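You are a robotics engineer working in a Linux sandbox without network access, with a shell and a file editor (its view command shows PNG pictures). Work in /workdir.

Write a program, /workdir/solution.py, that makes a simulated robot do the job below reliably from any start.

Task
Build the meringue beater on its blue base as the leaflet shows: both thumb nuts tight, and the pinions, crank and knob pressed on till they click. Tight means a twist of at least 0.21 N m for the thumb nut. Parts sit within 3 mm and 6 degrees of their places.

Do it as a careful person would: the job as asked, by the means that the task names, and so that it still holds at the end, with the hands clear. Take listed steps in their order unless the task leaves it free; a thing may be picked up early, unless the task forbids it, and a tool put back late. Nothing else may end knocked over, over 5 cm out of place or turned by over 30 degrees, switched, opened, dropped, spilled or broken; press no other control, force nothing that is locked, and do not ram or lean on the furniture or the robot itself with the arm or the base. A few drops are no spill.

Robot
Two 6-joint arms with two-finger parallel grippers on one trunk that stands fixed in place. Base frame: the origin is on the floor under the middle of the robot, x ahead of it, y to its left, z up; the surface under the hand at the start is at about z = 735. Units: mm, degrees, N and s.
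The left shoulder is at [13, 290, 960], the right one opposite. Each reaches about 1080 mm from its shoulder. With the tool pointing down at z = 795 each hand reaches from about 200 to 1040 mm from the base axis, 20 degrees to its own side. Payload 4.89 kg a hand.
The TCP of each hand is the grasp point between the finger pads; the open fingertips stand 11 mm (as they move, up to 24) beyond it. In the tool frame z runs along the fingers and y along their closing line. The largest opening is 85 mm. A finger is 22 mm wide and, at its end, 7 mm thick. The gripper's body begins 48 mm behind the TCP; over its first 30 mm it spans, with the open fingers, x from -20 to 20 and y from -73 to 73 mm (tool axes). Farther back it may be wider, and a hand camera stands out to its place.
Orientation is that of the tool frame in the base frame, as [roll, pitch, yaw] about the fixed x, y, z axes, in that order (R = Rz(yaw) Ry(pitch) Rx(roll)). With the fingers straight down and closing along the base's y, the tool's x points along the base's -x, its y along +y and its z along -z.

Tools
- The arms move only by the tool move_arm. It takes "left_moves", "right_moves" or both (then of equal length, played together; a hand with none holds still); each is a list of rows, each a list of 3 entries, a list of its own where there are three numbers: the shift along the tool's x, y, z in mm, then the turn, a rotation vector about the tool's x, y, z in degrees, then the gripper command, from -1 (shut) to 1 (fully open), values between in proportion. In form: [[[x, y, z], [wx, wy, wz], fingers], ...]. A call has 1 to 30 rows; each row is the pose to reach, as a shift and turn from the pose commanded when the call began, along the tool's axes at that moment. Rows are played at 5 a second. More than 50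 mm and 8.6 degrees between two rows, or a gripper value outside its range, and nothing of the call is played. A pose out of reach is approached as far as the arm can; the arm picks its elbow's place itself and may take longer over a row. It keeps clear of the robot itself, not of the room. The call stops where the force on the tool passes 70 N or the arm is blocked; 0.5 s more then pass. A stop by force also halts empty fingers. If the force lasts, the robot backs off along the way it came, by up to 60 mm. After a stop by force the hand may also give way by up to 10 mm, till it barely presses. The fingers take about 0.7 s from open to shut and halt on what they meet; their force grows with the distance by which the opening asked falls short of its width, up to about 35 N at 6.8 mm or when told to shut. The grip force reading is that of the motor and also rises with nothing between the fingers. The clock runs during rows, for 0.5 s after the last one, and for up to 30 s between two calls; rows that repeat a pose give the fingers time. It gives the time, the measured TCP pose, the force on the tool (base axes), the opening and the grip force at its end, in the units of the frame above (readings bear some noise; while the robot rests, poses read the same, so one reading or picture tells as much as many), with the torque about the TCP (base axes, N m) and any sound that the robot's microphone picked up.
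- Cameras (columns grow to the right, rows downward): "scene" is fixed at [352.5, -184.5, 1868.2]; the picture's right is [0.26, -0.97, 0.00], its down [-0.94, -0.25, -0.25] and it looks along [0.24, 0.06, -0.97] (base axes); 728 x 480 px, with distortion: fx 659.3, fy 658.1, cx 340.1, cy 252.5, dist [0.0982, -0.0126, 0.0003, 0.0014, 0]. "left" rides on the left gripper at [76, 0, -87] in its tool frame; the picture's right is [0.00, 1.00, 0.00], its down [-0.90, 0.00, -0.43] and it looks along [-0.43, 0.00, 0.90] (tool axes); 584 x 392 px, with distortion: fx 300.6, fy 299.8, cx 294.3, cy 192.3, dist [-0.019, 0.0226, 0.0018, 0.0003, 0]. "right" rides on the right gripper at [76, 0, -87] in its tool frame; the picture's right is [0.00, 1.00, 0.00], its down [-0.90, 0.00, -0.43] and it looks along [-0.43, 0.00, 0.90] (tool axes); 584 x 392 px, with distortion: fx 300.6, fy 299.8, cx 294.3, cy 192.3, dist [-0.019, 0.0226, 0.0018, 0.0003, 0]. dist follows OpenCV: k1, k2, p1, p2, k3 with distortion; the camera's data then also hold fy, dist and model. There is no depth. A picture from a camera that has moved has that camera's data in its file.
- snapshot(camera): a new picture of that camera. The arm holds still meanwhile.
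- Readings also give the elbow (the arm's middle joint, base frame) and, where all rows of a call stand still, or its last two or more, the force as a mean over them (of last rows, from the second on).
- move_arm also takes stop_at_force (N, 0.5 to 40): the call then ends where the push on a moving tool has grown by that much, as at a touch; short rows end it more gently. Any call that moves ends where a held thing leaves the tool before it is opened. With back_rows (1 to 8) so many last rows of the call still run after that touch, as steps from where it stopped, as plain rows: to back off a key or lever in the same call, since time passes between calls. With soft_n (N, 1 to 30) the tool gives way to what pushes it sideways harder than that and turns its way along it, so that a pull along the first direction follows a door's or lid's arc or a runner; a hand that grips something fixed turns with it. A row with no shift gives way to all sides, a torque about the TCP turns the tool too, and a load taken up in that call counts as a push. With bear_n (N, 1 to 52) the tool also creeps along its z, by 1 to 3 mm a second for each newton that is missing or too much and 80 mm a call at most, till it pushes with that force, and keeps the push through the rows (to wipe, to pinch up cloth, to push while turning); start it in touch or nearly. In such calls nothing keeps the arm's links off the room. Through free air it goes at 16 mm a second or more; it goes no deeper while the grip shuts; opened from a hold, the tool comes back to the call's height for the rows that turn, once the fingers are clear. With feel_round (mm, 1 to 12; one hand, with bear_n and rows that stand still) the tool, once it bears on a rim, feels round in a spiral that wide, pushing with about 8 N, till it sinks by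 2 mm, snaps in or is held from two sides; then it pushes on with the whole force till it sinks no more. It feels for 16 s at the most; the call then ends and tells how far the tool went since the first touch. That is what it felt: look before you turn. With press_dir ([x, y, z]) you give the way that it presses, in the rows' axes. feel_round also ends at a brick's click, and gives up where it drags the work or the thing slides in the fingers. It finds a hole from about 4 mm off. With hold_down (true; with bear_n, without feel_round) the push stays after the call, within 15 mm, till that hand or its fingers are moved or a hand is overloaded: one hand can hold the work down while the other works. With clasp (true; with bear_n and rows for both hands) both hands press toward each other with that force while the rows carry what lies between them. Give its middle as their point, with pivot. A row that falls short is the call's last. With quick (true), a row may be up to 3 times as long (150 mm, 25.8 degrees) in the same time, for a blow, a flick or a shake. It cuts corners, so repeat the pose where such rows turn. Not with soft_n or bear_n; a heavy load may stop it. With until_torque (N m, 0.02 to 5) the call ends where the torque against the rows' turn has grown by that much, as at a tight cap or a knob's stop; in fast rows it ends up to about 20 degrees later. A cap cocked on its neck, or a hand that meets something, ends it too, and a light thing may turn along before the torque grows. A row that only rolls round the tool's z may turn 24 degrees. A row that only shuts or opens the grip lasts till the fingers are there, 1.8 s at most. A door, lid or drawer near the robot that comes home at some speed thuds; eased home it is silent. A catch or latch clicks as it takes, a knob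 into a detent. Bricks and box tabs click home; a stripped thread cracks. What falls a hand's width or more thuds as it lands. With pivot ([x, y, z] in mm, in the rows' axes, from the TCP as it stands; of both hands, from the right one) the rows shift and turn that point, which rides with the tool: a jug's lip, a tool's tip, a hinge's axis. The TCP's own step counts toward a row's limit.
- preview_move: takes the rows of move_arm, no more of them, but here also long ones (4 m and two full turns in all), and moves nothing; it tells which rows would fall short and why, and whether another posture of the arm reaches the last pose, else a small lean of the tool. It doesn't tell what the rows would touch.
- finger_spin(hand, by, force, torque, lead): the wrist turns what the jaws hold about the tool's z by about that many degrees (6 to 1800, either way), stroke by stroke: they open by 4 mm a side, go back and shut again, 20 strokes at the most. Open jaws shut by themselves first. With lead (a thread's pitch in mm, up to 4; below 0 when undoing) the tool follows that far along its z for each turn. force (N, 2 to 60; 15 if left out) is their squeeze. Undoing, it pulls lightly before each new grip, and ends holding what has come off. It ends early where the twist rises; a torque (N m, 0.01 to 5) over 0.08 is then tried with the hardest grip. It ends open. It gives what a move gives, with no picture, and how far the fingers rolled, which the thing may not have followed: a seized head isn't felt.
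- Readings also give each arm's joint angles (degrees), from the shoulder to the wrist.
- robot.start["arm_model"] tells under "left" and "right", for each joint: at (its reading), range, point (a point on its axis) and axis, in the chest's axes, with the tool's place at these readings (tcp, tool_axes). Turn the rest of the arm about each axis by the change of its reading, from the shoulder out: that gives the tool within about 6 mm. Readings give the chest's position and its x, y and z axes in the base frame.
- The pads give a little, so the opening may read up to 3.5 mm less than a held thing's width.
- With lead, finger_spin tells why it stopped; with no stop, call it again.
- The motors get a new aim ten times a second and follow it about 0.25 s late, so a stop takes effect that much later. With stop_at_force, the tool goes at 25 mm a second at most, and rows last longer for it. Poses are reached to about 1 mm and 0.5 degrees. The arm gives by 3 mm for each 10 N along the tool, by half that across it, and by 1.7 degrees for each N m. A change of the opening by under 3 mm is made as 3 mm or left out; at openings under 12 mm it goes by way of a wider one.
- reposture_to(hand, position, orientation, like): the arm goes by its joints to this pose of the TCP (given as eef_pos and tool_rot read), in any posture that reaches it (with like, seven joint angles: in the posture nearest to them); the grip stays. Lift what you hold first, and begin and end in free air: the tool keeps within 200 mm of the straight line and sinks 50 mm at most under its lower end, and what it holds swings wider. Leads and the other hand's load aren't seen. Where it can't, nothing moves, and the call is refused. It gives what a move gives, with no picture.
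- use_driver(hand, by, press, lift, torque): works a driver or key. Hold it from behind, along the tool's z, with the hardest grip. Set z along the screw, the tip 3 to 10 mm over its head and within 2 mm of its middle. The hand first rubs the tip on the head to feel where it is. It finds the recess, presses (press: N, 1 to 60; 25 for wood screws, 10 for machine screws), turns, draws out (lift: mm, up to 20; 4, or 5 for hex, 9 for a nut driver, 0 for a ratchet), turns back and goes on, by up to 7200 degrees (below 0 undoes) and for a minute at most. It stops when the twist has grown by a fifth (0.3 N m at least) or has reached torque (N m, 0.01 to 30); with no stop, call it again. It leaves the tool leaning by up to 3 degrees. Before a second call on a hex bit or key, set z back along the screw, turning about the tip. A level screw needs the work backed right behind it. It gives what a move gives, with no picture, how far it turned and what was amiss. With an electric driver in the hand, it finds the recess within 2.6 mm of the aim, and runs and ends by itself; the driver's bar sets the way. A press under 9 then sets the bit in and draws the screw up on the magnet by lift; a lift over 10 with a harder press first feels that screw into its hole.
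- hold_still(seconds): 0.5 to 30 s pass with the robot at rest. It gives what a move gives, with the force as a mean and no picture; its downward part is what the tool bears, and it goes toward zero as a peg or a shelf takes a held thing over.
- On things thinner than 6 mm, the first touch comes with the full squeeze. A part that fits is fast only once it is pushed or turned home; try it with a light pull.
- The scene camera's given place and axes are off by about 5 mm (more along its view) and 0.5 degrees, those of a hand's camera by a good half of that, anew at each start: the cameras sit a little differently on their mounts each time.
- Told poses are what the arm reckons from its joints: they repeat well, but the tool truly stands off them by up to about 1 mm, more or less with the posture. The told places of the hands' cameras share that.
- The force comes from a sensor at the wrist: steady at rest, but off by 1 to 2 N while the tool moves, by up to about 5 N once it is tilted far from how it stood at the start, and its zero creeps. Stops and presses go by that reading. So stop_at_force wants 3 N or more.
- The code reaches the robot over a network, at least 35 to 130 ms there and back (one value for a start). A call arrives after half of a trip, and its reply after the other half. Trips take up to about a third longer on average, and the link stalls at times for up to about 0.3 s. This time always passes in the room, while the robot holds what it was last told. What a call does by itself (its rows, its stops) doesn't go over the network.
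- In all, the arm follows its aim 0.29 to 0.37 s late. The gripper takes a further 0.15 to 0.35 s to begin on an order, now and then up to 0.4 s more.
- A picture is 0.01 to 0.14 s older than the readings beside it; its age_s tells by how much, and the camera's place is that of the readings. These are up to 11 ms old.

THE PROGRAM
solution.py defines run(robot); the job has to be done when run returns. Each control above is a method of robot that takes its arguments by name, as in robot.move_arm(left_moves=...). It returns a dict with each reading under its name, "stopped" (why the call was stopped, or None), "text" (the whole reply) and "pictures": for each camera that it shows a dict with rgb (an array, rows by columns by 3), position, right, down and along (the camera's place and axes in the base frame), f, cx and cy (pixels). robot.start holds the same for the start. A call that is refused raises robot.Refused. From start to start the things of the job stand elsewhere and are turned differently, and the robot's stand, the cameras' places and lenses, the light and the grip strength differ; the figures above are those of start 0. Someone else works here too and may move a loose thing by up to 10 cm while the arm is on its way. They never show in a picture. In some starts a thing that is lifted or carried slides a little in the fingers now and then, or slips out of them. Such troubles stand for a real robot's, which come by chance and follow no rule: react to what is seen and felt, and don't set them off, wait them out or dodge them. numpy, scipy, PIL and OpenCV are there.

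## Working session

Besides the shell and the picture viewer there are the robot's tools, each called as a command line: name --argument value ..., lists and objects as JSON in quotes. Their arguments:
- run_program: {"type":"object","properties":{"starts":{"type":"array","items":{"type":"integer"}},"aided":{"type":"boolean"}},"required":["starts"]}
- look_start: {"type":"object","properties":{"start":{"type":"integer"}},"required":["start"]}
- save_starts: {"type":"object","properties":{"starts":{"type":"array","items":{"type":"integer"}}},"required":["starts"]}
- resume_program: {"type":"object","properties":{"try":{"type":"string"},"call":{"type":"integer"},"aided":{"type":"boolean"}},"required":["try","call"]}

Start 0 reads:
time: 0.0
left_eef_pos: [643.2, 66.7, 1004.9]
left_tool_rot: [-180.0, 0.0, 180.0]
left_ft_force: [0.0, 0.0, 0.0]
left_wrist_torque: [0.0, 0.0, 0.0]
left_width: 85.2
left_gripper_force: 0.0
left_joint angles: [19.9, 26.3, 0.0, 77.6, 103.9, 90.0, 19.9]
left_elbow: [235.1, 349.0, 1341.0]
right_eef_pos: [427.0, -363.3, 1074.6]
right_tool_rot: [180.0, 0.1, 179.9]
right_ft_force: [0.0, 0.0, 0.0]
right_wrist_torque: [0.0, 0.0, 0.0]
right_width: 85.2
right_gripper_force: 0.0
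right_joint angles: [-12.4, -19.7, 0.0, 116.1, 96.4, 90.0, -12.3]
right_elbow: [-78.9, -382.2, 1360.1]
chest position: [-0.0, -0.0, 960.1]
chest axes: [[1.0, 0.0, 0.0], [0.0, 1.0, 0.0], [0.0, 0.0, 1.0]]
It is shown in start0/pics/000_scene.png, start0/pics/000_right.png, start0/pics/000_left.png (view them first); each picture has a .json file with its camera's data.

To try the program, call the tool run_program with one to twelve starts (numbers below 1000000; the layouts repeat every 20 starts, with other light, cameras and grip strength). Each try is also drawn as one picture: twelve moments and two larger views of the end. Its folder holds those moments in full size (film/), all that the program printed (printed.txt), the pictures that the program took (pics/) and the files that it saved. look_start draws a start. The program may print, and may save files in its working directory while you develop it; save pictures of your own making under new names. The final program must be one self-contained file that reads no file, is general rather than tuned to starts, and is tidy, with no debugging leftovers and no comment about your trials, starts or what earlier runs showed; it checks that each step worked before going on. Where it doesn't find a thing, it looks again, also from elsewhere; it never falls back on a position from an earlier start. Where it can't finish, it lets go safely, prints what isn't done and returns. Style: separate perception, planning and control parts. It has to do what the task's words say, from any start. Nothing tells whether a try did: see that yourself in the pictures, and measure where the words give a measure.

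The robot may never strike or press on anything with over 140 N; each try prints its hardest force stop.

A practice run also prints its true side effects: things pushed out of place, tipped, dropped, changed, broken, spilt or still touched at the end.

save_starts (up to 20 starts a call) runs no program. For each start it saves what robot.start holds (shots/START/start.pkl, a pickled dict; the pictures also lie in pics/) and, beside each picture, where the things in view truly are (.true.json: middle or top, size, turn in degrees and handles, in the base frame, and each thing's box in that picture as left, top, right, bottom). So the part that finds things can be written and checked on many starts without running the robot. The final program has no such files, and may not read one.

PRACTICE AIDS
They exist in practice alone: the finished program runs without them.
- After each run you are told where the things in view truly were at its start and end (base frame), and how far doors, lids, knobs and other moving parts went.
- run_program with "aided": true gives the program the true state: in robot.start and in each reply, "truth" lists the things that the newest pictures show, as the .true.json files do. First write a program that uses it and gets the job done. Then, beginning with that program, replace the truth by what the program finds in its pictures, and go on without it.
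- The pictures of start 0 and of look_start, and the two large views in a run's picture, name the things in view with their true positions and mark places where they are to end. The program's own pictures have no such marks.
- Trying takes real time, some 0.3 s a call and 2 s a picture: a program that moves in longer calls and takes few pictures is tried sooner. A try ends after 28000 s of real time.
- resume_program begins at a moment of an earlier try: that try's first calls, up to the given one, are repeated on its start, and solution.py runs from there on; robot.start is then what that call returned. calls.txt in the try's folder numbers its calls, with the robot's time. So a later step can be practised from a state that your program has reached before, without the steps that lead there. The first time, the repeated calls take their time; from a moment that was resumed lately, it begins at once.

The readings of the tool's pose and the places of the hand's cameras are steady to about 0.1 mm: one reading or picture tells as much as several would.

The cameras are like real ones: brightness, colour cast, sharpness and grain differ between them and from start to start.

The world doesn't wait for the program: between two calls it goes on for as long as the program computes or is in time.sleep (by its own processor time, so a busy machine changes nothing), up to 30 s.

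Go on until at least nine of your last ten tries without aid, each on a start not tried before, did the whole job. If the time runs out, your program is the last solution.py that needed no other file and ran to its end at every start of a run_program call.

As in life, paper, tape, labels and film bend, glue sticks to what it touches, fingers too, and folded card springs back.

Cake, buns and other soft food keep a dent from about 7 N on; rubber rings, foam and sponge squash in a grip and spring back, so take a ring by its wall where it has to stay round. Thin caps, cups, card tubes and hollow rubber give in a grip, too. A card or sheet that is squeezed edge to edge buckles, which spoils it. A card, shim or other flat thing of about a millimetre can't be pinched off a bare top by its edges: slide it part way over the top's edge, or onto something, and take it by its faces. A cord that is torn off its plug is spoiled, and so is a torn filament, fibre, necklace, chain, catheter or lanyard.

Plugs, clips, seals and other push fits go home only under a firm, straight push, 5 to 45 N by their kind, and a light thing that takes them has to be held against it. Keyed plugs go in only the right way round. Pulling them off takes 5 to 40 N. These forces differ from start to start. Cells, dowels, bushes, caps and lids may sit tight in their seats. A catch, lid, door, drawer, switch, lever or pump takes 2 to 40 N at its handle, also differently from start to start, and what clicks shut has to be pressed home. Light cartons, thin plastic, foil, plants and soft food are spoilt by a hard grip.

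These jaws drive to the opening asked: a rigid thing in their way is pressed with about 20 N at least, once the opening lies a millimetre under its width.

```bash
cd /workdir; ls -laR . | head -50; cat start0/pics/*.json; nproc; free -g; python3 -c "import cv2, scipy, numpy; print(cv2.__version__, scipy.__version__, numpy.__version__)"
```

```text
.:
total 16
drwxr-xr-x  4 agent agent 4096 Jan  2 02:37 .
drwxr-xr-x 22 root  root  4096 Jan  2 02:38 ..
drwxr-xr-x  2 agent agent 4096 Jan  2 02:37 pics
drwxr-xr-x  3 agent agent 4096 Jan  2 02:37 start0

./pics:
total 8
drwxr-xr-x 2 agent agent 4096 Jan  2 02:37 .
drwxr-xr-x 4 agent agent 4096 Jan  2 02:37 ..

./start0:
total 12
drwxr-xr-x 3 agent agent 4096 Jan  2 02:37 .
drwxr-xr-x 4 agent agent 4096 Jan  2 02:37 ..
drwxr-xr-x 2 agent agent 4096 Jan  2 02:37 pics

./start0/pics:
total 1100
drwxr-xr-x 2 agent agent   4096 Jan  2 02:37 .
drwxr-xr-x 3 agent agent   4096 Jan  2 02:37 ..
-rw-r--r-- 1 agent agent    267 Jan  1  1970 000_left.json
-rw-r--r-- 1 agent agent 333111 Jan  1  1970 000_left.png
-rw-r--r-- 1 agent agent    269 Jan  1  1970 000_right.json
-rw-r--r-- 1 agent agent 259643 Jan  1  1970 000_right.png
-rw-r--r-- 1 agent agent    275 Jan  1  1970 000_scene.json
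-rw-r--r-- 1 agent agent 506708 Jan  1  1970 000_scene.png
{"position": [567.4, 67.0, 1091.1], "right": [0.0005, 1.0, 0.001], "down": [0.9024, -0.0009, 0.4308], "along": [0.4308, 0.0007, -0.9024], "f": 300.6, "cx": 294.3, "cy": 192.3, "fy": 299.8, "dist": [-0.019, 0.0226, 0.0018, 0.0003, 0], "model": "radial", "age_s": 0.11}{"position": [352.1, -362.8, 1159.9], "right": [0.0015, 1.0, 0.0013], "down": [0.902, -0.0019, 0.4317], "along": [0.4317, 0.0005, -0.902], "f": 300.6, "cx": 294.3, "cy": 192.3, "fy": 299.8, "dist": [-0.019, 0.0226, 0.0018, 0.0003, 0], "model": "radial", "age_s": 0.102}{"position": [352.5, -184.5, 1868.2], "right": [0.2564, -0.9666, 0.0], "down": [-0.9365, -0.2484, -0.2476], "along": [0.2393, 0.0635, -0.9689], "f": 659.3, "cx": 340.1, "cy": 252.5, "fy": 658.1, "dist": [0.0982, -0.0126, 0.0003, 0.0014, 0], "model": "radial", "age_s": 0.123}2
               total        used        free      shared  buff/cache   available
Mem:               3           0           3           0           0           3
Swap:              0           0           0
4.12.0 1.16.1 2.3.5
```

View /workdir/start0/pics/000_scene.png

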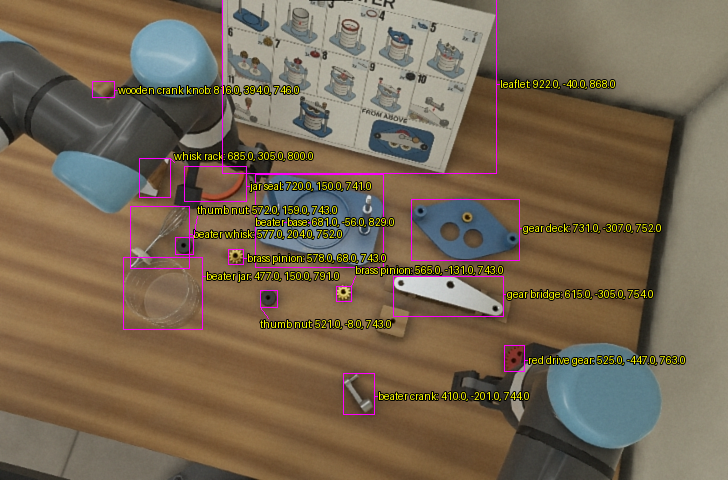

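View /workdir/start0/pics/000_left.png

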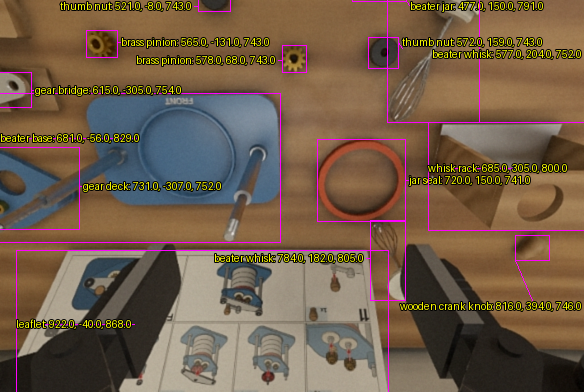

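View /workdir/start0/pics/000_right.png

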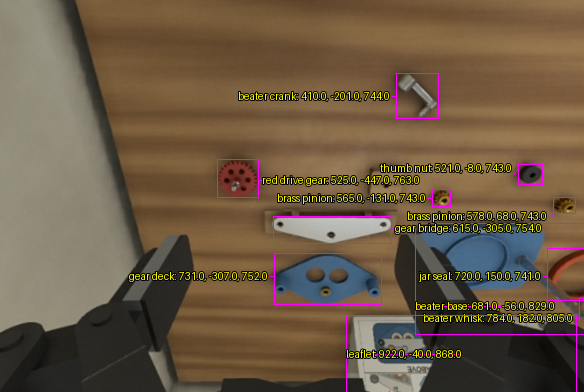

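save_starts --starts '[0,1,2,3,4,5,6,7,8,9,10,11,12,13,14,15,16,17,18,19]'

```text
shots/0: start.pkl, pics/000_scene.true.json, pics/000_right.true.json, pics/000_left.true.json
shots/1: start.pkl, pics/000_scene.true.json, pics/000_right.true.json, pics/000_left.true.json
shots/2: start.pkl, pics/000_scene.true.json, pics/000_right.true.json, pics/000_left.true.json
shots/3: start.pkl, pics/000_scene.true.json, pics/000_right.true.json, pics/000_left.true.json
shots/4: start.pkl, pics/000_scene.true.json, pics/000_right.true.json, pics/000_left.true.json
shots/5: start.pkl, pics/000_scene.true.json, pics/000_right.true.json, pics/000_left.true.json
shots/6: start.pkl, pics/000_scene.true.json, pics/000_right.true.json, pics/000_left.true.json
shots/7: start.pkl, pics/000_scene.true.json, pics/000_right.true.json, pics/000_left.true.json
shots/8: start.pkl, pics/000_scene.true.json, pics/000_right.true.json, pics/000_left.true.json
shots/9: start.pkl, pics/000_scene.true.json, pics/000_right.true.json, pics/000_left.true.json
shots/10: start.pkl, pics/000_scene.true.json, pics/000_right.true.json, pics/000_left.true.json
shots/11: start.pkl, pics/000_scene.true.json, pics/000_right.true.json, pics/000_left.true.json
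shots/12: start.pkl, pics/000_scene.true.json, pics/000_right.true.json, pics/000_left.true.json
shots/13: start.pkl, pics/000_scene.true.json, pics/000_right.true.json, pics/000_left.true.json
shots/14: start.pkl, pics/000_scene.true.json, pics/000_right.true.json, pics/000_left.true.json
shots/15: start.pkl, pics/000_scene.true.json, pics/000_right.true.json, pics/000_left.true.json
shots/16: start.pkl, pics/000_scene.true.json, pics/000_right.true.json, pics/000_left.true.json
shots/17: start.pkl, pics/000_scene.true.json, pics/000_right.true.json, pics/000_left.true.json
shots/18: start.pkl, pics/000_scene.true.json, pics/000_right.true.json, pics/000_left.true.json
shots/19: start.pkl, pics/000_scene.true.json, pics/000_right.true.json, pics/000_left.true.json
```

```bash
cd /workdir; ls shots/0 shots/0/pics; cat shots/0/pics/000_scene.true.json; python3 -c "
import pickle
s=pickle.load(open('shots/0/start.pkl','rb'))
for k,v in s.items():
    if k=='pictures':
        for c,p in v.items(): print(c,{kk:(vv if kk!='rgb' else vv.shape) for kk,vv in p.items()})
    else: print(k,':',v)
"
```

```text
shots/0:
pics
start.pkl

shots/0/pics:
000_left.json
000_left.png
000_left.true.json
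000_right.json
000_right.png
000_right.true.json
000_scene.json
000_scene.png
000_scene.true.json
{"time_s": 0.0, "things": [{"name": "beater base", "centre": [681.0, -56.0, 829.0], "size": [212.0, 132.0, 188.0], "yaw": -89.0, "tilt": 0, "foot_top_z": [735.0, 923.0], "box": [255, 174, 383, 267]}, {"name": "beater jar", "centre": [477.0, 150.0, 791.0], "size": [100.0, 100.0, 112.0], "yaw": 88.0, "tilt": 0, "foot_top_z": [735.0, 847.0], "box": [123, 257, 202, 329]}, {"name": "jar seal", "centre": [720.0, 150.0, 741.0], "size": [107.0, 107.0, 12.0], "yaw": -96.0, "tilt": 0, "foot_top_z": [735.0, 747.0], "box": [184, 166, 246, 201]}, {"name": "gear deck", "centre": [731.0, -307.0, 752.0], "size": [190.0, 114.0, 34.0], "yaw": -93.0, "tilt": 0, "foot_top_z": [735.0, 769.0], "box": [411, 199, 519, 260]}, {"name": "beater whisk", "centre": [577.0, 204.0, 752.0], "size": [40.0, 40.0, 140.0], "yaw": -123.0, "tilt": 87, "foot_top_z": [724.0, 780.0], "box": [130, 206, 189, 268]}, {"name": "beater whisk", "centre": [784.0, 182.0, 805.0], "size": [40.0, 40.0, 140.0], "yaw": -165.0, "tilt": 0, "foot_top_z": [735.0, 875.0]}, {"name": "red drive gear", "centre": [525.0, -447.0, 763.0], "size": [54.0, 54.0, 56.0], "yaw": 151.0, "tilt": 0, "foot_top_z": [735.0, 791.0], "box": [504, 345, 524, 371]}, {"name": "gear bridge", "centre": [615.0, -305.0, 754.0], "size": [188.0, 48.0, 6.0], "yaw": -90.0, "tilt": 0, "foot_top_z": [751.0, 757.0], "box": [393, 276, 503, 316]}, {"name": "brass pinion", "centre": [578.0, 68.0, 743.0], "size": [21.0, 21.0, 16.0], "yaw": 165.0, "tilt": 0, "foot_top_z": [735.0, 751.0], "box": [228, 249, 243, 264]}, {"name": "brass pinion", "centre": [565.0, -131.0, 743.0], "size": [21.0, 21.0, 16.0], "yaw": 48.0, "tilt": 0, "foot_top_z": [735.0, 751.0], "box": [336, 286,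 351, 301]}, {"name": "thumb nut", "centre": [572.0, 159.0, 743.0], "size": [28.0, 28.0, 16.0], "yaw": -10.0, "tilt": 0, "foot_top_z": [735.0, 751.0], "box": [175, 237, 193, 254]}, {"name": "thumb nut", "centre": [521.0, -8.0, 743.0], "size": [28.0, 28.0, 16.0], "yaw": 145.0, "tilt": 0, "foot_top_z": [735.0, 751.0], "box": [260, 290, 277, 307]}, {"name": "beater crank", "centre": [410.0, -201.0, 744.0], "size": [66.0, 20.0, 26.0], "yaw": 50.0, "tilt": 90, "foot_top_z": [733.0, 755.0], "box": [343, 373, 374, 414]}, {"name": "wooden crank knob", "centre": [816.0, 394.0, 746.0], "size": [25.0, 25.0, 36.0], "yaw": -92.0, "tilt": 82, "foot_top_z": [729.0, 763.0], "box": [92, 81, 114, 97]}, {"name": "whisk rack", "centre": [685.0, 305.0, 800.0], "size": [136.0, 76.0, 130.0], "yaw": -90.0, "tilt": 0, "foot_top_z": [735.0, 865.0], "box": [139, 158, 170, 197]}, {"name": "leaflet", "centre": [922.0, -40.0, 868.0], "size": [420.0, 193.0, 265.0], "yaw": -90.0, "tilt": 0, "foot_top_z": [735.0, 1000.0], "box": [222, -1, 496, 173]}]}stopped : None
text : time: 0.0
left_eef_pos: [643.2, 66.7, 1004.9]
left_tool_rot: [-180.0, 0.0, 180.0]
left_ft_force: [0.0, 0.0, 0.0]
left_wrist_torque: [0.0, 0.0, 0.0]
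left_width: 85.2
left_gripper_force: 0.0
left_joint angles: [19.9, 26.3, 0.0, 77.6, 103.9, 90.0, 19.9]
left_elbow: [235.1, 349.0, 1341.0]
right_eef_pos: [427.0, -363.3, 1074.6]
right_tool_rot: [180.0, 0.1, 179.9]
right_ft_force: [0.0, 0.0, 0.0]
right_wrist_torque: [0.0, 0.0, 0.0]
right_width: 85.2
right_gripper_force: 0.0
right_joint angles: [-12.4, -19.7, 0.0, 116.1, 96.4, 90.0, -12.3]
right_elbow: [-78.9, -382.2, 1360.1]
chest position: [-0.0, -0.0, 960.1]
chest axes: [[1.0, 0.0, 0.0], [0.0, 1.0, 0.0], [0.0, 0.0, 1.0]]
time : 0.0
left_eef_pos : [643.2, 66.7, 1004.9]
left_tool_rot : [-180.0, 0.0, 180.0]
left_ft_force : [0.0, 0.0, 0.0]
left_wrist_torque : [0.0, 0.0, 0.0]
left_width : 85.2
left_gripper_force : 0.0
left_joint angles : [19.9, 26.3, 0.0, 77.6, 103.9, 90.0, 19.9]
left_elbow : [235.1, 349.0, 1341.0]
right_eef_pos : [427.0, -363.3, 1074.6]
right_tool_rot : [180.0, 0.1, 179.9]
right_ft_force : [0.0, 0.0, 0.0]
right_wrist_torque : [0.0, 0.0, 0.0]
right_width : 85.2
right_gripper_force : 0.0
right_joint angles : [-12.4, -19.7, 0.0, 116.1, 96.4, 90.0, -12.3]
right_elbow : [-78.9, -382.2, 1360.1]
chest position : [-0.0, -0.0, 960.1]
chest axes : [[1.0, 0.0, 0.0], [0.0, 1.0, 0.0], [0.0, 0.0, 1.0]]
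scene {'position': array([ 352.5, -184.5, 1868.2]), 'right': array([ 0.2564, -0.9666,  0.    ]), 'down': array([-0.9365, -0.2484, -0.2476]), 'along': array([ 0.2393,  0.0635, -0.9689]), 'f': 659.3, 'cx': 340.1, 'cy': 252.5, 'fy': 658.1, 'dist': array([ 0.0982, -0.0126,  0.0003,  0.0014,  0.    ]), 'model': 'radial', 'age_s': 0.123, 'rgb': (480, 728, 3)}
right {'position': array([ 352.1, -362.8, 1159.9]), 'right': array([0.0015, 1.    , 0.0013]), 'down': array([ 0.902 , -0.0019,  0.4317]), 'along': array([ 4.317e-01,  5.000e-04, -9.020e-01]), 'f': 300.6, 'cx': 294.3, 'cy': 192.3, 'fy': 299.8, 'dist': array([-0.019 ,  0.0226,  0.0018,  0.0003,  0.    ]), 'model': 'radial', 'age_s': 0.102, 'rgb': (392, 584, 3)}
left {'position': array([ 567.4,   67. , 1091.1]), 'right': array([5.e-04, 1.e+00, 1.e-03]), 'down': array([ 9.024e-01, -9.000e-04,  4.308e-01]), 'along': array([ 4.308e-01,  7.000e-04, -9.024e-01]), 'f': 300.6, 'cx': 294.3, 'cy': 192.3, 'fy': 299.8, 'dist': array([-0.019 ,  0.0226,  0.0018,  0.0003,  0.    ]), 'model': 'radial', 'age_s': 0.11, 'rgb': (392, 584, 3)}
arm_model : {'left': {'at': [19.87, 26.27, 0.0, 77.63, 103.9, 89.99, 19.86], 'range': [[-170.0, 170.0], [-95.0, 112.0], [0.0, 0.0], [2.0, 164.0], [-66.0, 273.0], [-170.0, 170.0], [-175.0, 175.0]], 'point': [[60.0, 420.0, 0.0], [13.1, 290.2, 0.0], [13.1, 290.2, 0.0], [234.6, 349.5, 381.1], [592.4, 220.2, 286.9], [549.3, 100.7, 286.9], [643.3, 66.7, 186.9]], 'axis': [[0.0, 0.0, -1.0], [0.3398, 0.9405, 0.0], [0.0, 0.0, 0.0], [0.3398, 0.9405, 0.0], [-0.3398, -0.9405, 0.0], [0.9405, -0.3398, -0.0001], [0.0001, 0.0002, 1.0]], 'slides': [False, False, False, False, False, False, False], 'tcp': [643.3, 66.7, 44.8], 'tool_axes': [[-1.0, 0.0001, 0.0001], [0.0001, 1.0, -0.0002], [-0.0001, -0.0002, -1.0]]}, 'right':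 {'at': [-12.4, -19.74, 0.0, 116.08, 96.39, 89.99, -12.34], 'range': [[-170.0, 170.0], [-95.0, 112.0], [0.0, 0.0], [2.0, 164.0], [-66.0, 273.0], [-170.0, 170.0], [-175.0, 175.0]], 'point': [[60.0, -420.0, 0.0], [89.6, -285.2, 0.0], [89.6, -285.2, 0.0], [-78.7, -382.3, 400.0], [301.8, -466.0, 356.8], [329.1, -342.0, 356.8], [426.8, -363.4, 256.9]], 'axis': [[0.0, 0.0, 1.0], [0.2147, 0.9767, 0.0], [0.0, 0.0, 0.0], [0.2147, 0.9767, 0.0], [-0.2147, -0.9767, 0.0], [-0.9767, 0.2147, -0.001], [0.001, 0.0, -1.0]], 'slides': [False, False, False, False, False, False, False], 'tcp': [427.0, -363.4, 114.8], 'tool_axes': [[-1.0, 0.0011, -0.001], [0.0011, 1.0, 0.0], [0.001, 0.0, -1.0]]}}
```

```bash
cd /workdir; mkdir -p tmp; python3 -c "
import pickle, numpy as np, cv2, json
ims=[]
for i in range(20):
    s=pickle.load(open(f'shots/{i}/start.pkl','rb'))
    im=s['pictures']['scene']['rgb'][:,:,::-1].copy()
    im=cv2.resize(im,(728,480))
    cv2.putText(im,str(i),(5,25),0,0.9,(0,255,255),2)
    ims.append(im)
    print(i,s['pictures']['scene']['rgb'].shape,s['pictures']['left']['rgb'].shape,s['pictures']['scene']['position'],s['pictures']['scene']['f'],s['pictures']['left']['f'],s['left_eef_pos'],s['right_eef_pos'])
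for k in range(4):
    sub=ims[k*6:k*6+6]
    while len(sub)<6: sub.append(np.zeros_like(ims[0]))
    cv2.imwrite(f'tmp/m{k}.png',np.vstack([np.hstack(sub[j*2:j*2+2]) for j in range(3)]))
"
python3 -c "
import json,glob
for i in range(20):
    d={}
    for c in ['scene','left','right']:
        for t in json.load(open(f'/workdir/shots/{i}/pics/000_{c}.true.json'))['things']:
            d[(t['name'],tuple(t['centre']))]=t
    print('---',i)
    print('; '.join(f\"{t['name'].split()[-1]} {[int(x) for x in t['centre']]} y{int(t['yaw'])} t{t['tilt']}\" for k,t in sorted(d.items())))
"
```

```text
0 (480, 728, 3) (392, 584, 3) [ 352.5 -184.5 1868.2] 659.3 300.6 [643.2, 66.7, 1004.9] [427.0, -363.3, 1074.6]
1 (480, 728, 3) (392, 584, 3) [ 397.4 -116.3 1878.7] 547.6 300.6 [559.5, 31.6, 1079.4] [466.7, -366.3, 1002.0]
2 (480, 728, 3) (392, 584, 3) [ 336.8   27.6 1757. ] 523.4 300.6 [645.0, 215.9, 982.8] [536.0, -274.5, 1086.0]
3 (480, 728, 3) (392, 584, 3) [ 327.4  -89.1 1890.3] 554.2 300.6 [554.3, 82.3, 1023.3] [593.4, -347.9, 993.2]
4 (480, 728, 3) (392, 584, 3) [ 333.4 -128.3 1876.1] 557.1 300.6 [525.5, 194.7, 1007.1] [615.0, -339.2, 1009.7]
5 (480, 728, 3) (392, 584, 3) [ 221.8  -35.5 1819.2] 546.7 300.6 [587.0, 124.6, 1013.8] [589.0, -525.4, 1013.9]
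6 (480, 728, 3) (392, 584, 3) [ 295.2 -176.9 1816.6] 495.5 300.6 [611.4, 141.2, 1051.7] [653.6, -398.0, 1027.7]
7 (480, 728, 3) (392, 584, 3) [ 450.8 -199.7 1843.7] 457.9 300.6 [643.1, 71.1, 1003.5] [513.9, -382.2, 1038.6]
8 (480, 728, 3) (392, 584, 3) [ 353.5 -183.8 1737.2] 545.9 300.6 [555.5, 74.1, 1053.6] [657.8, -464.4, 1082.8]
9 (480, 728, 3) (392, 584, 3) [ 416.7   36.2 1835.9] 522.2 300.6 [581.1, 139.2, 1004.7] [485.9, -400.5, 1061.9]
10 (480, 728, 3) (392, 584, 3) [ 380.1 -401.4 1762.6] 405.3 300.6 [559.4, 34.5, 1057.7] [448.3, -465.9, 1075.1]
11 (480, 728, 3) (392, 584, 3) [ 499.9  102.  1835.4] 507.4 300.6 [554.1, 82.5, 1000.9] [666.4, -376.7, 1004.7]
12 (480, 728, 3) (392, 584, 3) [ 340.1 -115.7 1864.5] 626.5 300.6 [594.8, 85.4, 1072.1] [619.6, -462.6, 1082.0]
13 (480, 728, 3) (392, 584, 3) [ 526.7 -221.  1812.5] 561.6 300.6 [546.7, 123.1, 1085.5] [609.5, -464.4, 1032.5]
14 (480, 728, 3) (392, 584, 3) [ 394.5  -44.9 1914.8] 640.9 300.6 [571.6, 503.4, 984.5] [349.6, -438.9, 1060.2]
15 (480, 728, 3) (392, 584, 3) [ 263.7 -295.6 1806.4] 638.9 300.6 [542.2, 141.5, 1049.1] [658.1, -461.8, 1028.8]
16 (480, 728, 3) (392, 584, 3) [ 331.7  -85.  1813.6] 587.6 300.6 [558.7, 47.1, 1055.1] [524.5, -420.7, 1003.1]
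17 (480, 728, 3) (392, 584, 3) [ 227.7 -197.3 1804.2] 496.3 300.6 [556.3, 68.0, 1041.4] [467.2, -424.2, 1035.1]
18 (480, 728, 3) (392, 584, 3) [ 384.7 -246.6 2179.9] 659.3 300.6 [592.9, 47.8, 1000.6] [504.2, -369.0, 1047.0]
19 (480, 728, 3) (392, 584, 3) [ 184.4 -240.1 2207.2] 659.3 300.6 [557.9, 54.5, 1078.9] [539.7, -408.5, 1082.0]
--- 0
base [681, -56, 829] y-89 t0; crank [410, -201, 744] y50 t90; jar [477, 150, 791] y88 t0; whisk [577, 204, 752] y-123 t87; whisk [784, 182, 805] y-165 t0; pinion [565, -131, 743] y48 t0; pinion [578, 68, 743] y165 t0; bridge [615, -305, 754] y-90 t0; deck [731, -307, 752] y-93 t0; seal [720, 150, 741] y-96 t0; leaflet [922, -40, 868] y-90 t0; gear [525, -447, 763] y151 t0; nut [521, -8, 743] y145 t0; nut [572, 159, 743] y-10 t0; rack [685, 305, 800] y-90 t0; knob [816, 394, 746] y-92 t82
--- 1
base [760, -109, 829] y-90 t0; crank [487, -275, 744] y-76 t90; jar [588, 114, 791] y51 t0; whisk [721, 367, 753] y-66 t87; whisk [901, 261, 805] y164 t0; pinion [548, -66, 743] y-99 t0; pinion [655, -335, 743] y164 t0; rest [725, -340, 743] y-90 t0; block [637, -275, 744] y-90 t0; bridge [731, -340, 754] y-90 t0; deck [845, -336, 752] y-87 t0; seal [673, 345, 741] y0 t0; gear [556, -163, 763] y-175 t0; nut [561, -284, 743] y29 t0; nut [872, -55, 743] y76 t0; knob [840, 58, 746] y135 t80
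--- 2
base [823, -26, 829] y-89 t0; crank [594, -49, 744] y-158 t90; jar [716, 166, 791] y-84 t0; whisk [733, 262, 805] y-87 t0; whisk [923, 236, 805] y-117 t0; pinion [555, 74, 743] y-98 t0; pinion [710, 67, 743] y72 t0; block [687, -225, 744] y-90 t0; bridge [774, -271, 754] y-78 t0; deck [890, -285, 752] y-90 t0; seal [887, 164, 741] y-93 t0; gear [607, -424, 763] y162 t0; nut [616, 8, 743] y83 t0; nut [694, -82, 743] y106 t0; rack [835, 305, 800] y-90 t0; knob [497, 185, 746] y-154 t80
--- 3
base [679, -57, 829] y-90 t0; crank [453, -278, 744] y41 t90; jar [547, 397, 791] y25 t0; whisk [771, 184, 805] y-127 t0; whisk [785, 18, 805] y3 t0; pinion [451, -100, 743] y104 t0; pinion [498, 190, 743] y-110 t0; rest [625, -290, 743] y-90 t0; block [537, -225, 744] y-90 t0; bridge [631, -290, 754] y-90 t0; deck [739, -307, 752] y-95 t0; seal [693, 143, 741] y-105 t0; gear [451, -176, 763] y151 t0; nut [543, -20, 743] y30 t0; nut [555, -359, 743] y159 t0; knob [328, 49, 746] y116 t80
--- 4
base [700, -33, 829] y-91 t0; crank [570, -51, 744] y33 t90; jar [513, 371, 791] y79 t0; whisk [490, 217, 805] y7 t0; whisk [695, 372, 805] y-41 t0; pinion [461, -156, 743] y165 t0; pinion [531, 143, 743] y-9 t0; rest [610, -299, 743] y-84 t0; block [537, -225, 744] y-90 t0; bridge [615, -298, 754] y-84 t0; deck [737, -310, 752] y-85 t0; seal [679, 190, 741] y-88 t0; gear [447, -35, 763] y51 t0; nut [420, -211, 743] y-52 t0; nut [462, -336, 743] y21 t0; knob [568, 23, 746] y-5 t80
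--- 5
base [806, -86, 829] y-83 t0; crank [575, -287, 744] y88 t90; jar [647, 317, 791] y111 t0; whisk [710, 170, 805] y-161 t0; whisk [878, 35, 759] y52 t94; pinion [607, -138, 743] y130 t0; pinion [694, -72, 743] y-25 t0; rest [775, -340, 743] y-90 t0; bridge [781, -340, 754] y-90 t0; deck [888, -359, 752] y-84 t0; seal [835, 111, 741] y-99 t0; gear [516, -167, 763] y131 t0; nut [580, -39, 743] y38 t0; nut [648, -388, 743] y168 t0; rack [835, 255, 800] y-90 t0; knob [670, 92, 746] y74 t80
--- 6
base [768, -48, 829] y-144 t0; crank [571, -355, 744] y76 t90; jar [700, 138, 791] y-90 t0; whisk [697, 286, 805] y-106 t0; whisk [708, 385, 805] y117 t0; pinion [583, -94, 743] y-179 t0; pinion [637, 294, 743] y56 t0; rest [725, -290, 743] y-90 t0; block [637, -225, 744] y-90 t0; bridge [731, -290, 754] y-90 t0; deck [840, -285, 752] y-90 t0; seal [840, 151, 741] y-96 t0; gear [519, -230, 763] y137 t0; nut [512, -93, 743] y-149 t0; nut [529, 17, 743] y1 t0; knob [551, 180, 746] y-138 t80
--- 7
base [762, -101, 829] y170 t0; crank [603, -188, 744] y-87 t90; jar [454, 202, 791] y58 t0; whisk [598, 8, 805] y146 t0; whisk [805, 375, 805] y-165 t0; pinion [534, -252, 743] y-104 t0; pinion [686, 195, 743] y157 t0; block [637, -275, 744] y-90 t0; bridge [707, -349, 754] y-88 t0; deck [836, -299, 752] y-86 t0; seal [763, 97, 741] y-6 t0; gear [598, -400, 763] y-153 t0; nut [551, -173, 743] y-75 t0; nut [555, -121, 743] y-63 t0; rack [785, 255, 800] y-90 t0; knob [617, 277, 746] y68 t80
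--- 8
base [820, -95, 829] y-92 t0; crank [550, -404, 744] y9 t90; jar [546, 107, 791] y22 t0; whisk [769, 57, 805] y30 t0; whisk [877, 112, 805] y58 t0; pinion [741, 127, 743] y-106 t0; pinion [928, -198, 743] y-66 t0; rest [773, -359, 743] y-87 t0; block [687, -275, 744] y-90 t0; bridge [778, -359, 754] y-87 t0; deck [890, -335, 752] y-90 t0; seal [873, 111, 741] y-91 t0; gear [613, -120, 763] y-94 t0; nut [622, 8, 743] y-78 t0; nut [695, -353, 743] y-87 t0; knob [928, -47, 746] y8 t80
--- 9
base [811, -37, 829] y-80 t0; crank [619, -359, 744] y-32 t90; jar [523, 72, 791] y25 t0; whisk [607, 338, 805] y139 t0; whisk [681, 56, 805] y113 t0; pinion [593, -41, 743] y153 t0; pinion [649, 38, 743] y136 t0; block [637, -225, 744] y-90 t0; bridge [715, -299, 754] y-89 t0; deck [836, -302, 752] y85 t0; seal [754, 163, 741] y-91 t0; gear [641, -146, 763] y88 t0; nut [493, -146, 743] y168 t0; nut [552, -199, 743] y-2 t0; rack [785, 305, 800] y-90 t0; knob [450, 207, 746] y44 t80
--- 10
base [654, -58, 829] y-91 t0; crank [502, -339, 744] y-85 t90; jar [575, 158, 791] y-88 t0; whisk [763, 336, 805] y-19 t0; whisk [817, 218, 805] y123 t0; pinion [551, -9, 743] y-47 t0; pinion [771, 18, 743] y-7 t0; block [537, -225, 744] y-90 t0; bridge [623, -293, 754] y-90 t0; deck [738, -290, 752] y-86 t0; seal [745, 157, 741] y-97 t0; gear [429, -380, 763] y-58 t0; nut [416, 202, 743] y-32 t0; nut [421, -203, 743] y62 t0; rack [685, 305, 800] y-90 t0; knob [532, -145, 746] y-107 t80
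--- 11
base [878, -99, 829] y-87 t0; crank [724, -364, 744] y-45 t90; jar [635, -132, 791] y-174 t0; whisk [787, 216, 753] y112 t87; whisk [798, 286, 805] y-138 t0; pinion [639, 148, 743] y159 t0; pinion [993, -144, 743] y-116 t0; rest [825, -340, 743] y-90 t0; block [737, -275, 744] y-90 t0; bridge [831, -340, 754] y-90 t0; deck [942, -329, 752] y-97 t0; seal [942, 101, 741] y-171 t0; gear [637, -1, 763] y-57 t0; nut [690, 87, 743] y24 t0; nut [763, 92, 743] y-98 t0; knob [843, 61, 746] y-91 t80
--- 12
base [682, -56, 829] y-87 t0; crank [478, -317, 744] y7 t90; jar [468, 53, 791] y98 t0; whisk [464, 276, 805] y-80 t0; whisk [667, 191, 805] y107 t0; pinion [512, -83, 743] y50 t0; pinion [788, -82, 743] y-123 t0; rest [609, -290, 743] y-93 t0; bridge [615, -290, 754] y-93 t0; deck [738, -295, 752] y-94 t0; seal [744, 152, 741] y-102 t0; gear [401, -252, 763] y-173 t0; nut [380, -92, 743] y124 t0; nut [559, 54, 743] y-89 t0; rack [685, 305, 800] y-90 t0; knob [484, 402, 746] y22 t80
--- 13
base [844, -87, 829] y174 t0; crank [533, -125, 744] y-104 t90; jar [716, 113, 791] y116 t0; whisk [612, 213, 805] y105 t0; whisk [881, 88, 752] y-24 t87; pinion [639, -89, 743] y-144 t0; pinion [909, 44, 743] y84 t0; rest [765, -297, 743] y-82 t0; block [687, -225, 744] y-90 t0; bridge [770, -297, 754] y-82 t0; deck [890, -285, 752] y-90 t0; seal [895, 135, 741] y-87 t0; gear [746, -486, 763] y152 t0; nut [652, -301, 743] y151 t0; nut [663, -28, 743] y-23 t0; knob [714, 340, 746] y-16 t80
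--- 14
base [577, -109, 829] y162 t0; crank [538, -350, 744] y179 t90; jar [631, 69, 791] y-100 t0; whisk [528, 154, 805] y73 t0; whisk [751, 28, 755] y166 t84; pinion [472, -341, 743] y158 t0; pinion [786, -36, 743] y14 t0; block [587, -275, 744] y-90 t0; bridge [681, -331, 754] y-93 t0; deck [791, -269, 752] y-95 t0; seal [784, 74, 741] y-72 t0; gear [674, -501, 763] y167 t0; nut [516, -235, 743] y-4 t0; nut [520, 61, 743] y-176 t0; rack [735, 255, 800] y-90 t0; knob [706, 377, 746] y144 t80
--- 15
base [769, -29, 829] y-94 t0; crank [604, -383, 744] y-129 t90; jar [649, 158, 791] y174 t0; whisk [644, 351, 805] y-155 t0; whisk [766, 136, 805] y-105 t0; pinion [437, 118, 743] y-90 t0; pinion [709, 268, 743] y145 t0; rest [728, -278, 743] y-90 t0; block [637, -225, 744] y-90 t0; bridge [734, -278, 754] y-90 t0; deck [839, -299, 752] y-90 t0; seal [783, 156, 741] y-92 t0; gear [650, -96, 763] y-8 t0; nut [515, 157, 743] y127 t0; nut [662, -283, 743] y-26 t0; knob [660, -28, 746] y96 t80
--- 16
base [775, -82, 829] y-90 t0; crank [492, -310, 744] y94 t90; jar [462, -72, 791] y98 t0; whisk [755, 370, 805] y116 t0; whisk [803, 72, 805] y129 t0; pinion [566, -64, 743] y117 t0; pinion [606, 1, 743] y-4 t0; rest [722, -366, 743] y-84 t0; block [637, -275, 744] y-90 t0; bridge [727, -366, 754] y-84 t0; deck [847, -301, 752] y-87 t0; seal [744, 105, 741] y101 t0; gear [628, -182, 763] y23 t0; nut [596, -385, 743] y66 t0; nut [885, -31, 743] y-139 t0; knob [599, 172, 746] y35 t80
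--- 17
base [755, -39, 829] y-88 t0; crank [677, -495, 744] y-63 t90; jar [464, 4, 791] y93 t0; whisk [537, 238, 805] y-7 t0; whisk [803, 167, 805] y-180 t0; pinion [456, 113, 743] y134 t0; pinion [599, 17, 743] y94 t0; rest [667, -310, 743] y-83 t0; block [587, -225, 744] y-90 t0; bridge [672, -309, 754] y-83 t0; deck [791, -262, 752] y-87 t0; seal [799, 146, 741] y-86 t0; gear [465, -282, 763] y78 t0; nut [550, -134, 743] y-26 t0; nut [630, 74, 743] y-6 t0; knob [630, 316, 746] y131 t80
--- 18
base [850, -40, 829] y-100 t0; crank [798, -490, 744] y-28 t90; jar [710, 199, 791] y101 t0; whisk [604, 161, 805] y77 t0; whisk [691, 325, 805] y-45 t0; pinion [586, -325, 743] y-105 t0; pinion [691, -113, 743] y-98 t0; block [687, -225, 744] y-90 t0; bridge [781, -290, 754] y-90 t0; deck [880, -294, 752] y-91 t0; seal [846, 160, 741] y-87 t0; gear [584, -9, 763] y-175 t0; nut [570, -265, 743] y178 t0; nut [576, -180, 743] y-67 t0; rack [835, 305, 800] y-90 t0; knob [656, 54, 746] y5 t80
--- 19
base [690, -53, 829] y-95 t0; crank [443, -266, 744] y-46 t90; jar [451, 226, 791] y-159 t0; whisk [461, 69, 805] y-159 t0; whisk [590, 197, 805] y-174 t0; pinion [539, -114, 743] y-161 t0; pinion [565, 93, 743] y-110 t0; rest [622, -309, 743] y-79 t0; block [537, -225, 744] y-90 t0; bridge [627, -308, 754] y-79 t0; deck [778, -392, 752] y-110 t0; seal [699, 144, 741] y-104 t0; gear [443, -375, 763] y-177 t0; nut [391, -108, 743] y100 t0; nut [486, -64, 743] y-169 t0; knob [544, 26, 746] y104 t80
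```

View /workdir/tmp/m0.png

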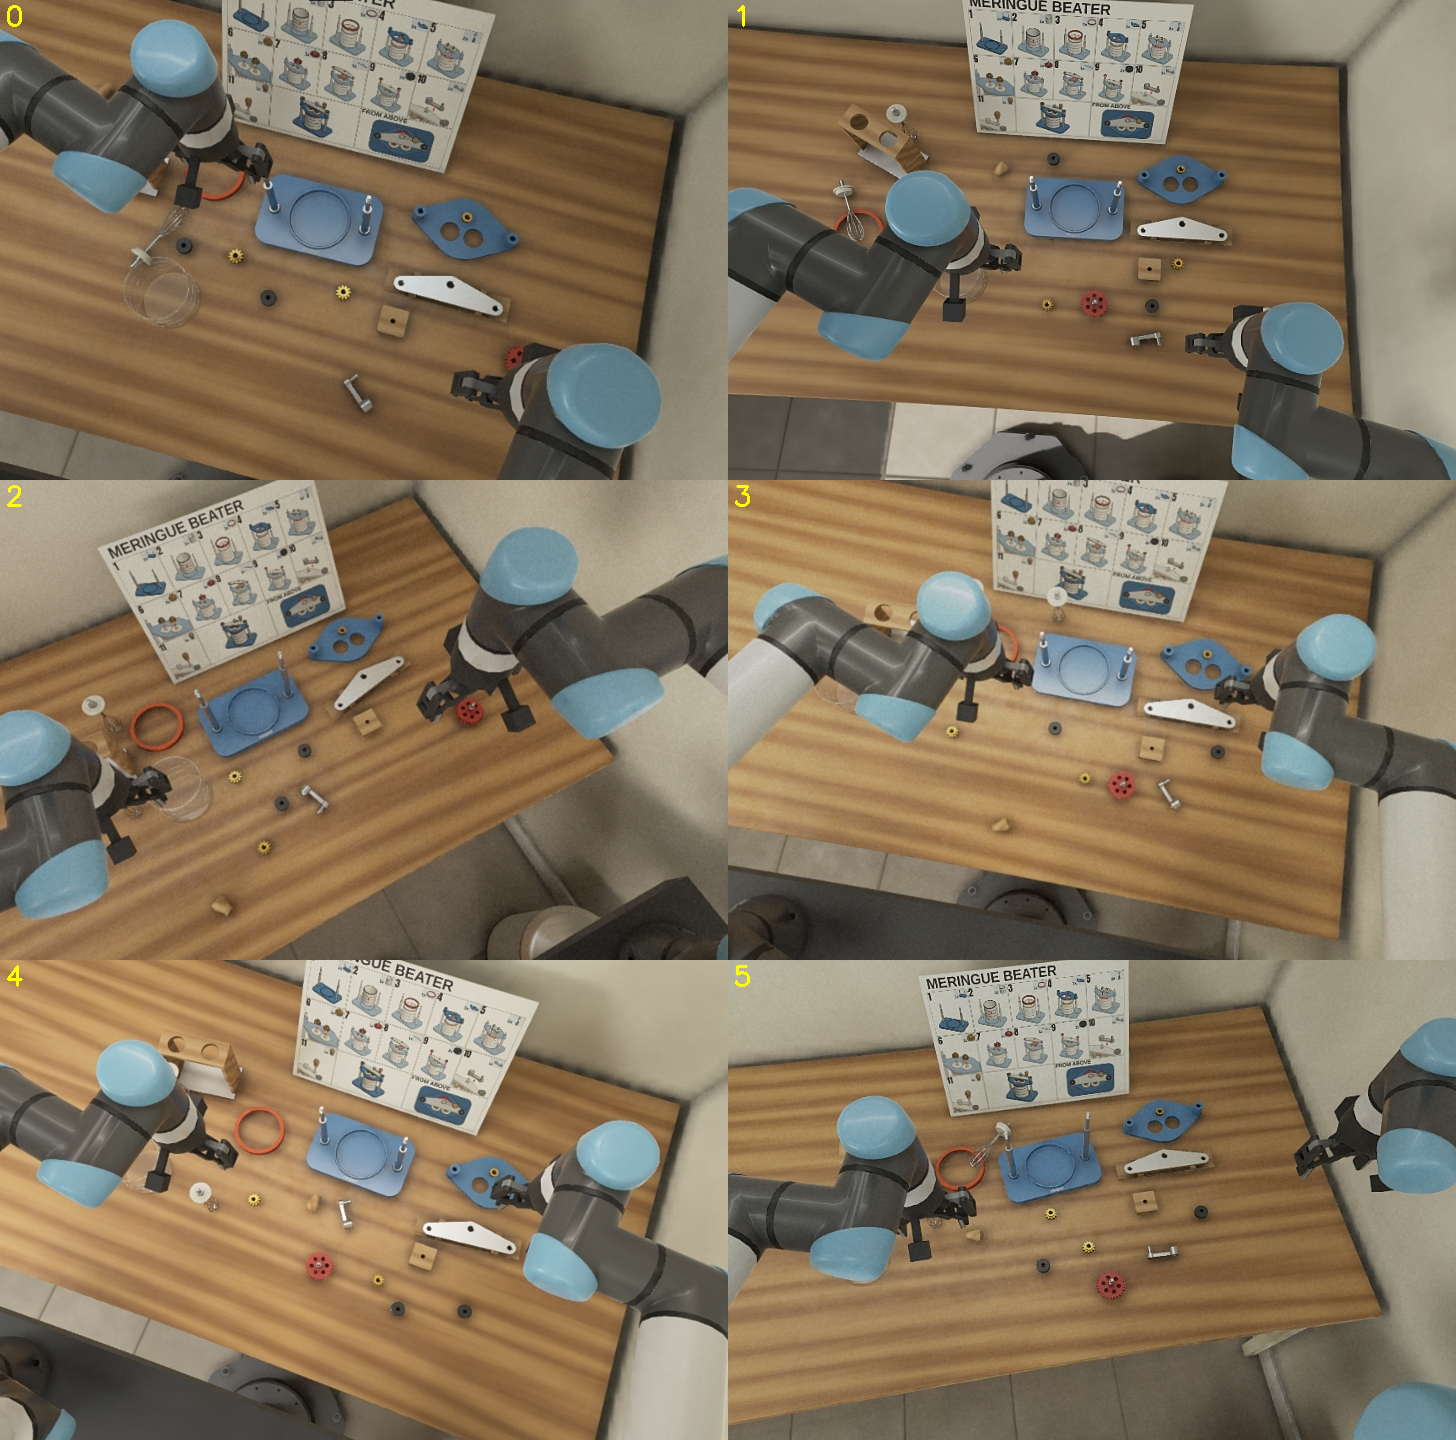

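```bash
cd /workdir; cat > devlib.py <<'EOF'
import numpy as np, cv2, pickle
from scipy.spatial.transform import Rotation as Rot
def rpy(r): return Rot.from_euler('xyz', r, degrees=True).as_matrix()
def rv(v): return Rot.from_rotvec(np.asarray(v,float), degrees=True).as_matrix()
def tov(R): return Rot.from_matrix(R).as_rotvec(degrees=True)
DOWN=np.diag([-1.,1,-1])
def down(yaw=0): return rv([0,0,yaw])@DOWN
CAM=np.array([76.,0,-87]); 
class Bot:
    def __init__(s, robot):
        s.r=robot; s.last=robot.start; s.cmd={}; s.g={}
        for h in ('left','right'):
            s.cmd[h]=s.meas(h); s.g[h]=1.0
        s.n=0
    def meas(s,h): return np.array(s.last[h+'_eef_pos'],float), rpy(s.last[h+'_tool_rot'])
    def go(s,h,p=None,R=None,g=None,step=45,astep=8,hold=0,**kw):
        p0,R0=s.cmd[h]
        p=p0 if p is None else np.array(p,float); R=R0 if R is None else R
        g=s.g[h] if g is None else g
        w=tov(R0.T@R); n=int(max(1,np.ceil(np.linalg.norm(p-p0)/step),np.ceil(np.linalg.norm(w)/astep)))
        poses=[(p0+(p-p0)*k/n,R0@rv(w*k/n)) for k in range(1,n+1)]+[(p,R)]*hold
        while poses:
            part,poses=poses[:30],poses[30:]
            a,A=s.cmd[h]
            rows=[[list(A.T@(q-a)),list(tov(A.T@Q)),g] for q,Q in part]
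            s.last=s.r.move_arm(**{h+'_moves':rows},**kw); s.g[h]=g
            if s.last['stopped']:
                s.cmd[h]=s.meas(h); print('STOP',s.last['stopped']); break
            s.cmd[h]=part[-1]
        return s.last
    def snap(s,c,name=None):
        r=s.r.snapshot(camera=c); p=r['pictures'][c]
        if name: pickle.dump(r,open(name+'.pkl','wb'))
        return r
    def look(s,h,target,dist,R,name=None):
        al=R@np.array([-0.43,0,0.9028])
        s.go(h,np.array(target)-al*dist-R@CAM,R,hold=1)
        return s.snap(h,name)
EOF
cat > solution.py <<'EOF'
import sys, os
print(os.getcwd(), os.listdir('.'))
sys.path.insert(0,'/workdir')
from devlib import *
def run(robot):
    b=Bot(robot)
    print([a for a in dir(robot) if not a.startswith('_')])
    R=rv([0,-25,0])@DOWN
    c=np.array([922,-40,868.]); up=np.array([0.59,0,0.81])
    r=b.go('left',[643,66,1050],R)
    print(r['text'], r.keys(), r['pictures'].keys())
    b.look('left',c,300,R,'all')
    for i,(u,y) in enumerate([(70,120),(70,0),(70,-120),(0,-120),(0,0),(0,120),(-75,120),(-75,0),(-75,-120)]):
        r=b.look('left',c+up*u+[0,y,0],175,R,f'l{i}')
        print(r['text'][:200])
EOF
```

```text
(no output)
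```

run_program --starts '[0]' --aided true

```text
start 0: the program ran to its end; ended at 19 s after 21 calls; force stops 0; side effects: none; picture: runs/002_start0/film.png
truly, at the start (base frame, mm): beater base middle [681.0, -56.0, 829.0], turned -89.0 degrees; beater jar middle [477.0, 150.0, 791.0], turned 88.0 degrees; jar seal middle [720.0, 150.0, 741.0], turned -96.0 degrees; gear deck middle [731.0, -307.0, 752.0], turned -93.0 degrees; beater whisk middle [577.0, 204.0, 752.0], turned -123.0 degrees; beater whisk middle [784.0, 182.0, 805.0], turned -165.0 degrees; red drive gear middle [525.0, -447.0, 763.0], turned 151.0 degrees; gear bridge middle [615.0, -305.0, 754.0], turned -90.0 degrees; brass pinion middle [578.0, 68.0, 743.0], turned 165.0 degrees; brass pinion middle [565.0, -131.0, 743.0], turned 48.0 degrees; thumb nut middle [572.0, 159.0, 743.0], turned -10.0 degrees; thumb nut middle [521.0, -8.0, 743.0], turned 145.0 degrees; beater crank middle [410.0, -201.0, 744.0], turned 50.0 degrees; wooden crank knob middle [816.0, 394.0, 746.0], turned -92.0 degrees; whisk rack middle [685.0, 305.0, 800.0], turned -90.0 degrees; leaflet middle [922.0, -40.0, 868.0], turned -90.0 degrees
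truly, at the end (base frame, mm): beater base middle [681.0, -56.0, 829.0], turned -89.0 degrees; beater jar middle [477.0, 150.0, 791.0], turned 88.0 degrees; jar seal middle [720.0, 150.0, 741.0], turned -96.0 degrees; gear deck middle [731.0, -307.0, 752.0], turned -93.0 degrees; beater whisk middle [577.0, 204.0, 752.0], turned -123.0 degrees; beater whisk middle [784.0, 182.0, 805.0], turned -165.0 degrees; red drive gear middle [525.0, -447.0, 763.0], turned 151.0 degrees; gear bridge middle [615.0, -305.0, 754.0], turned -90.0 degrees; brass pinion middle [578.0, 68.0, 743.0], turned 165.0 degrees; brass pinion middle [565.0, -131.0, 743.0], turned 48.0 degrees; thumb nut middle [572.0, 159.0, 743.0], turned -10.0 degrees; thumb nut middle [521.0, -8.0, 743.0], turned 145.0 degrees; beater crank middle [410.0, -201.0, 744.0], turned 50.0 degrees; wooden crank knob middle [816.0, 394.0, 746.0], turned -92.0 degrees; leaflet middle [922.0, -40.0, 868.0], turned -90.0 degrees; gear block middle [537.0, -225.0, 744.0], turned -90.0 degrees
/workdir/runs/002_start0 ['.link', 'solution.py', 'printed.txt', 'pics']
['Refused', 'start']
time: 1.5
left_eef_pos: [642.5, 66.4, 1050.8]
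left_tool_rot: [-180.0, 25.2, 179.9]
left_ft_force: [0.0, 0.0, 0.1]
left_wrist_torque: [-0.02, -0.01, -0.04]
left_width: 85.2
left_gripper_force: 0.0
left_joint angles: [23.4, 16.6, 0.0, 93.9, 133.8, 99.7, 21.3]
left_elbow: [169.1, 365.0, 1367.1]
right_eef_pos: [426.8, -363.3, 1074.7]
right_tool_rot: [180.0, 0.1, 179.9]
right_ft_force: [0.0, -0.2, 0.5]
right_wrist_torque: [0.04, -0.01, 0.02]
right_width: 85.2
right_gripper_force: 0.1
right_joint angles: [-12.4, -19.7, 0.0, 116.1, 96.4, 90.0, -12.3]
right_elbow: [-78.9, -382.2, 1360.1]
left joints allow a turn about the tool's z of: [190.0, -150.0]
chest position: [-0.1, -0.0, 960.1]
chest axes: [[1.0, 0.0, 0.0001], [0.0, 1.0, 0.0], [-0.0001, 0.0, 1.0]] dict_keys(['stopped', 'text', 'time', 'left_eef_pos', 'left_tool_rot', 'left_ft_force', 'left_wrist_torque', 'left_width', 'left_gripper_force', 'left_joint angles', 'left_elbow', 'right_eef_pos', 'right_tool_rot', 'right_ft_force', 'right_wrist_torque', 'right_width', 'right_gripper_force', 'right_joint angles', 'right_elbow', "left joints allow a turn about the tool's z of", 'chest position', 'chest axes', 'truth', 'pictures']) dict_keys([])
taken
taken
taken
taken
taken
taken
taken
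taken
taken
```

```bash
cd /workdir; ls runs/002_start0 runs/002_start0/pics runs/002_start0/film; cat runs/002_start0/calls.txt | cut -c1-200 | head -8; python3 -c "
import pickle, numpy as np, cv2
d='runs/002_start0/'
r=pickle.load(open(d+'all.pkl','rb')); print(r.keys()); 
im=r['pictures']['left']['rgb'][::-1,::-1,::-1]
cv2.imwrite('tmp/a.png',cv2.resize(im,None,fx=2,fy=2,interpolation=cv2.INTER_CUBIC))
for i in range(9):
    im=pickle.load(open(d+f'l{i}.pkl','rb'))['pictures']['left']['rgb'][::-1,::-1,::-1]
    cv2.imwrite(f'tmp/l{i}.png',cv2.resize(im,None,fx=2,fy=2,interpolation=cv2.INTER_CUBIC))
"
```

```text
runs/002_start0:
all.pkl
calls.txt
film
film.png
l0.pkl
l1.pkl
l2.pkl
l3.pkl
l4.pkl
l5.pkl
l6.pkl
l7.pkl
l8.pkl
pics
printed.txt
solution.py

runs/002_start0/film:
00_0s.png
01_0s.png
02_5s.png
03_5s.png
04_5s.png
05_11s.png
06_11s.png
07_17s.png
08_17s.png
09_17s.png
10_19s.png
11_19s.png

runs/002_start0/pics:
000_left.json
000_left.png
000_right.json
000_right.png
000_scene.json
000_scene.png
003_left.json
003_left.png
006_left.json
006_left.png
008_left.json
008_left.png
010_left.json
010_left.png
013_left.json
013_left.png
015_left.json
015_left.png
017_left.json
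017_left.png
019_left.json
019_left.png
022_left.json
022_left.png
024_left.json
024_left.png
1 1.5 s move_arm
2 3.5 s move_arm
3 3.5 s snapshot
4 5.4 s move_arm
5 5.5 s snapshot
6 7.8 s move_arm
7 7.9 s snapshot
8 9.7 s move_arm
dict_keys(['stopped', 'text', 'taken', 'truth', 'pictures'])
```

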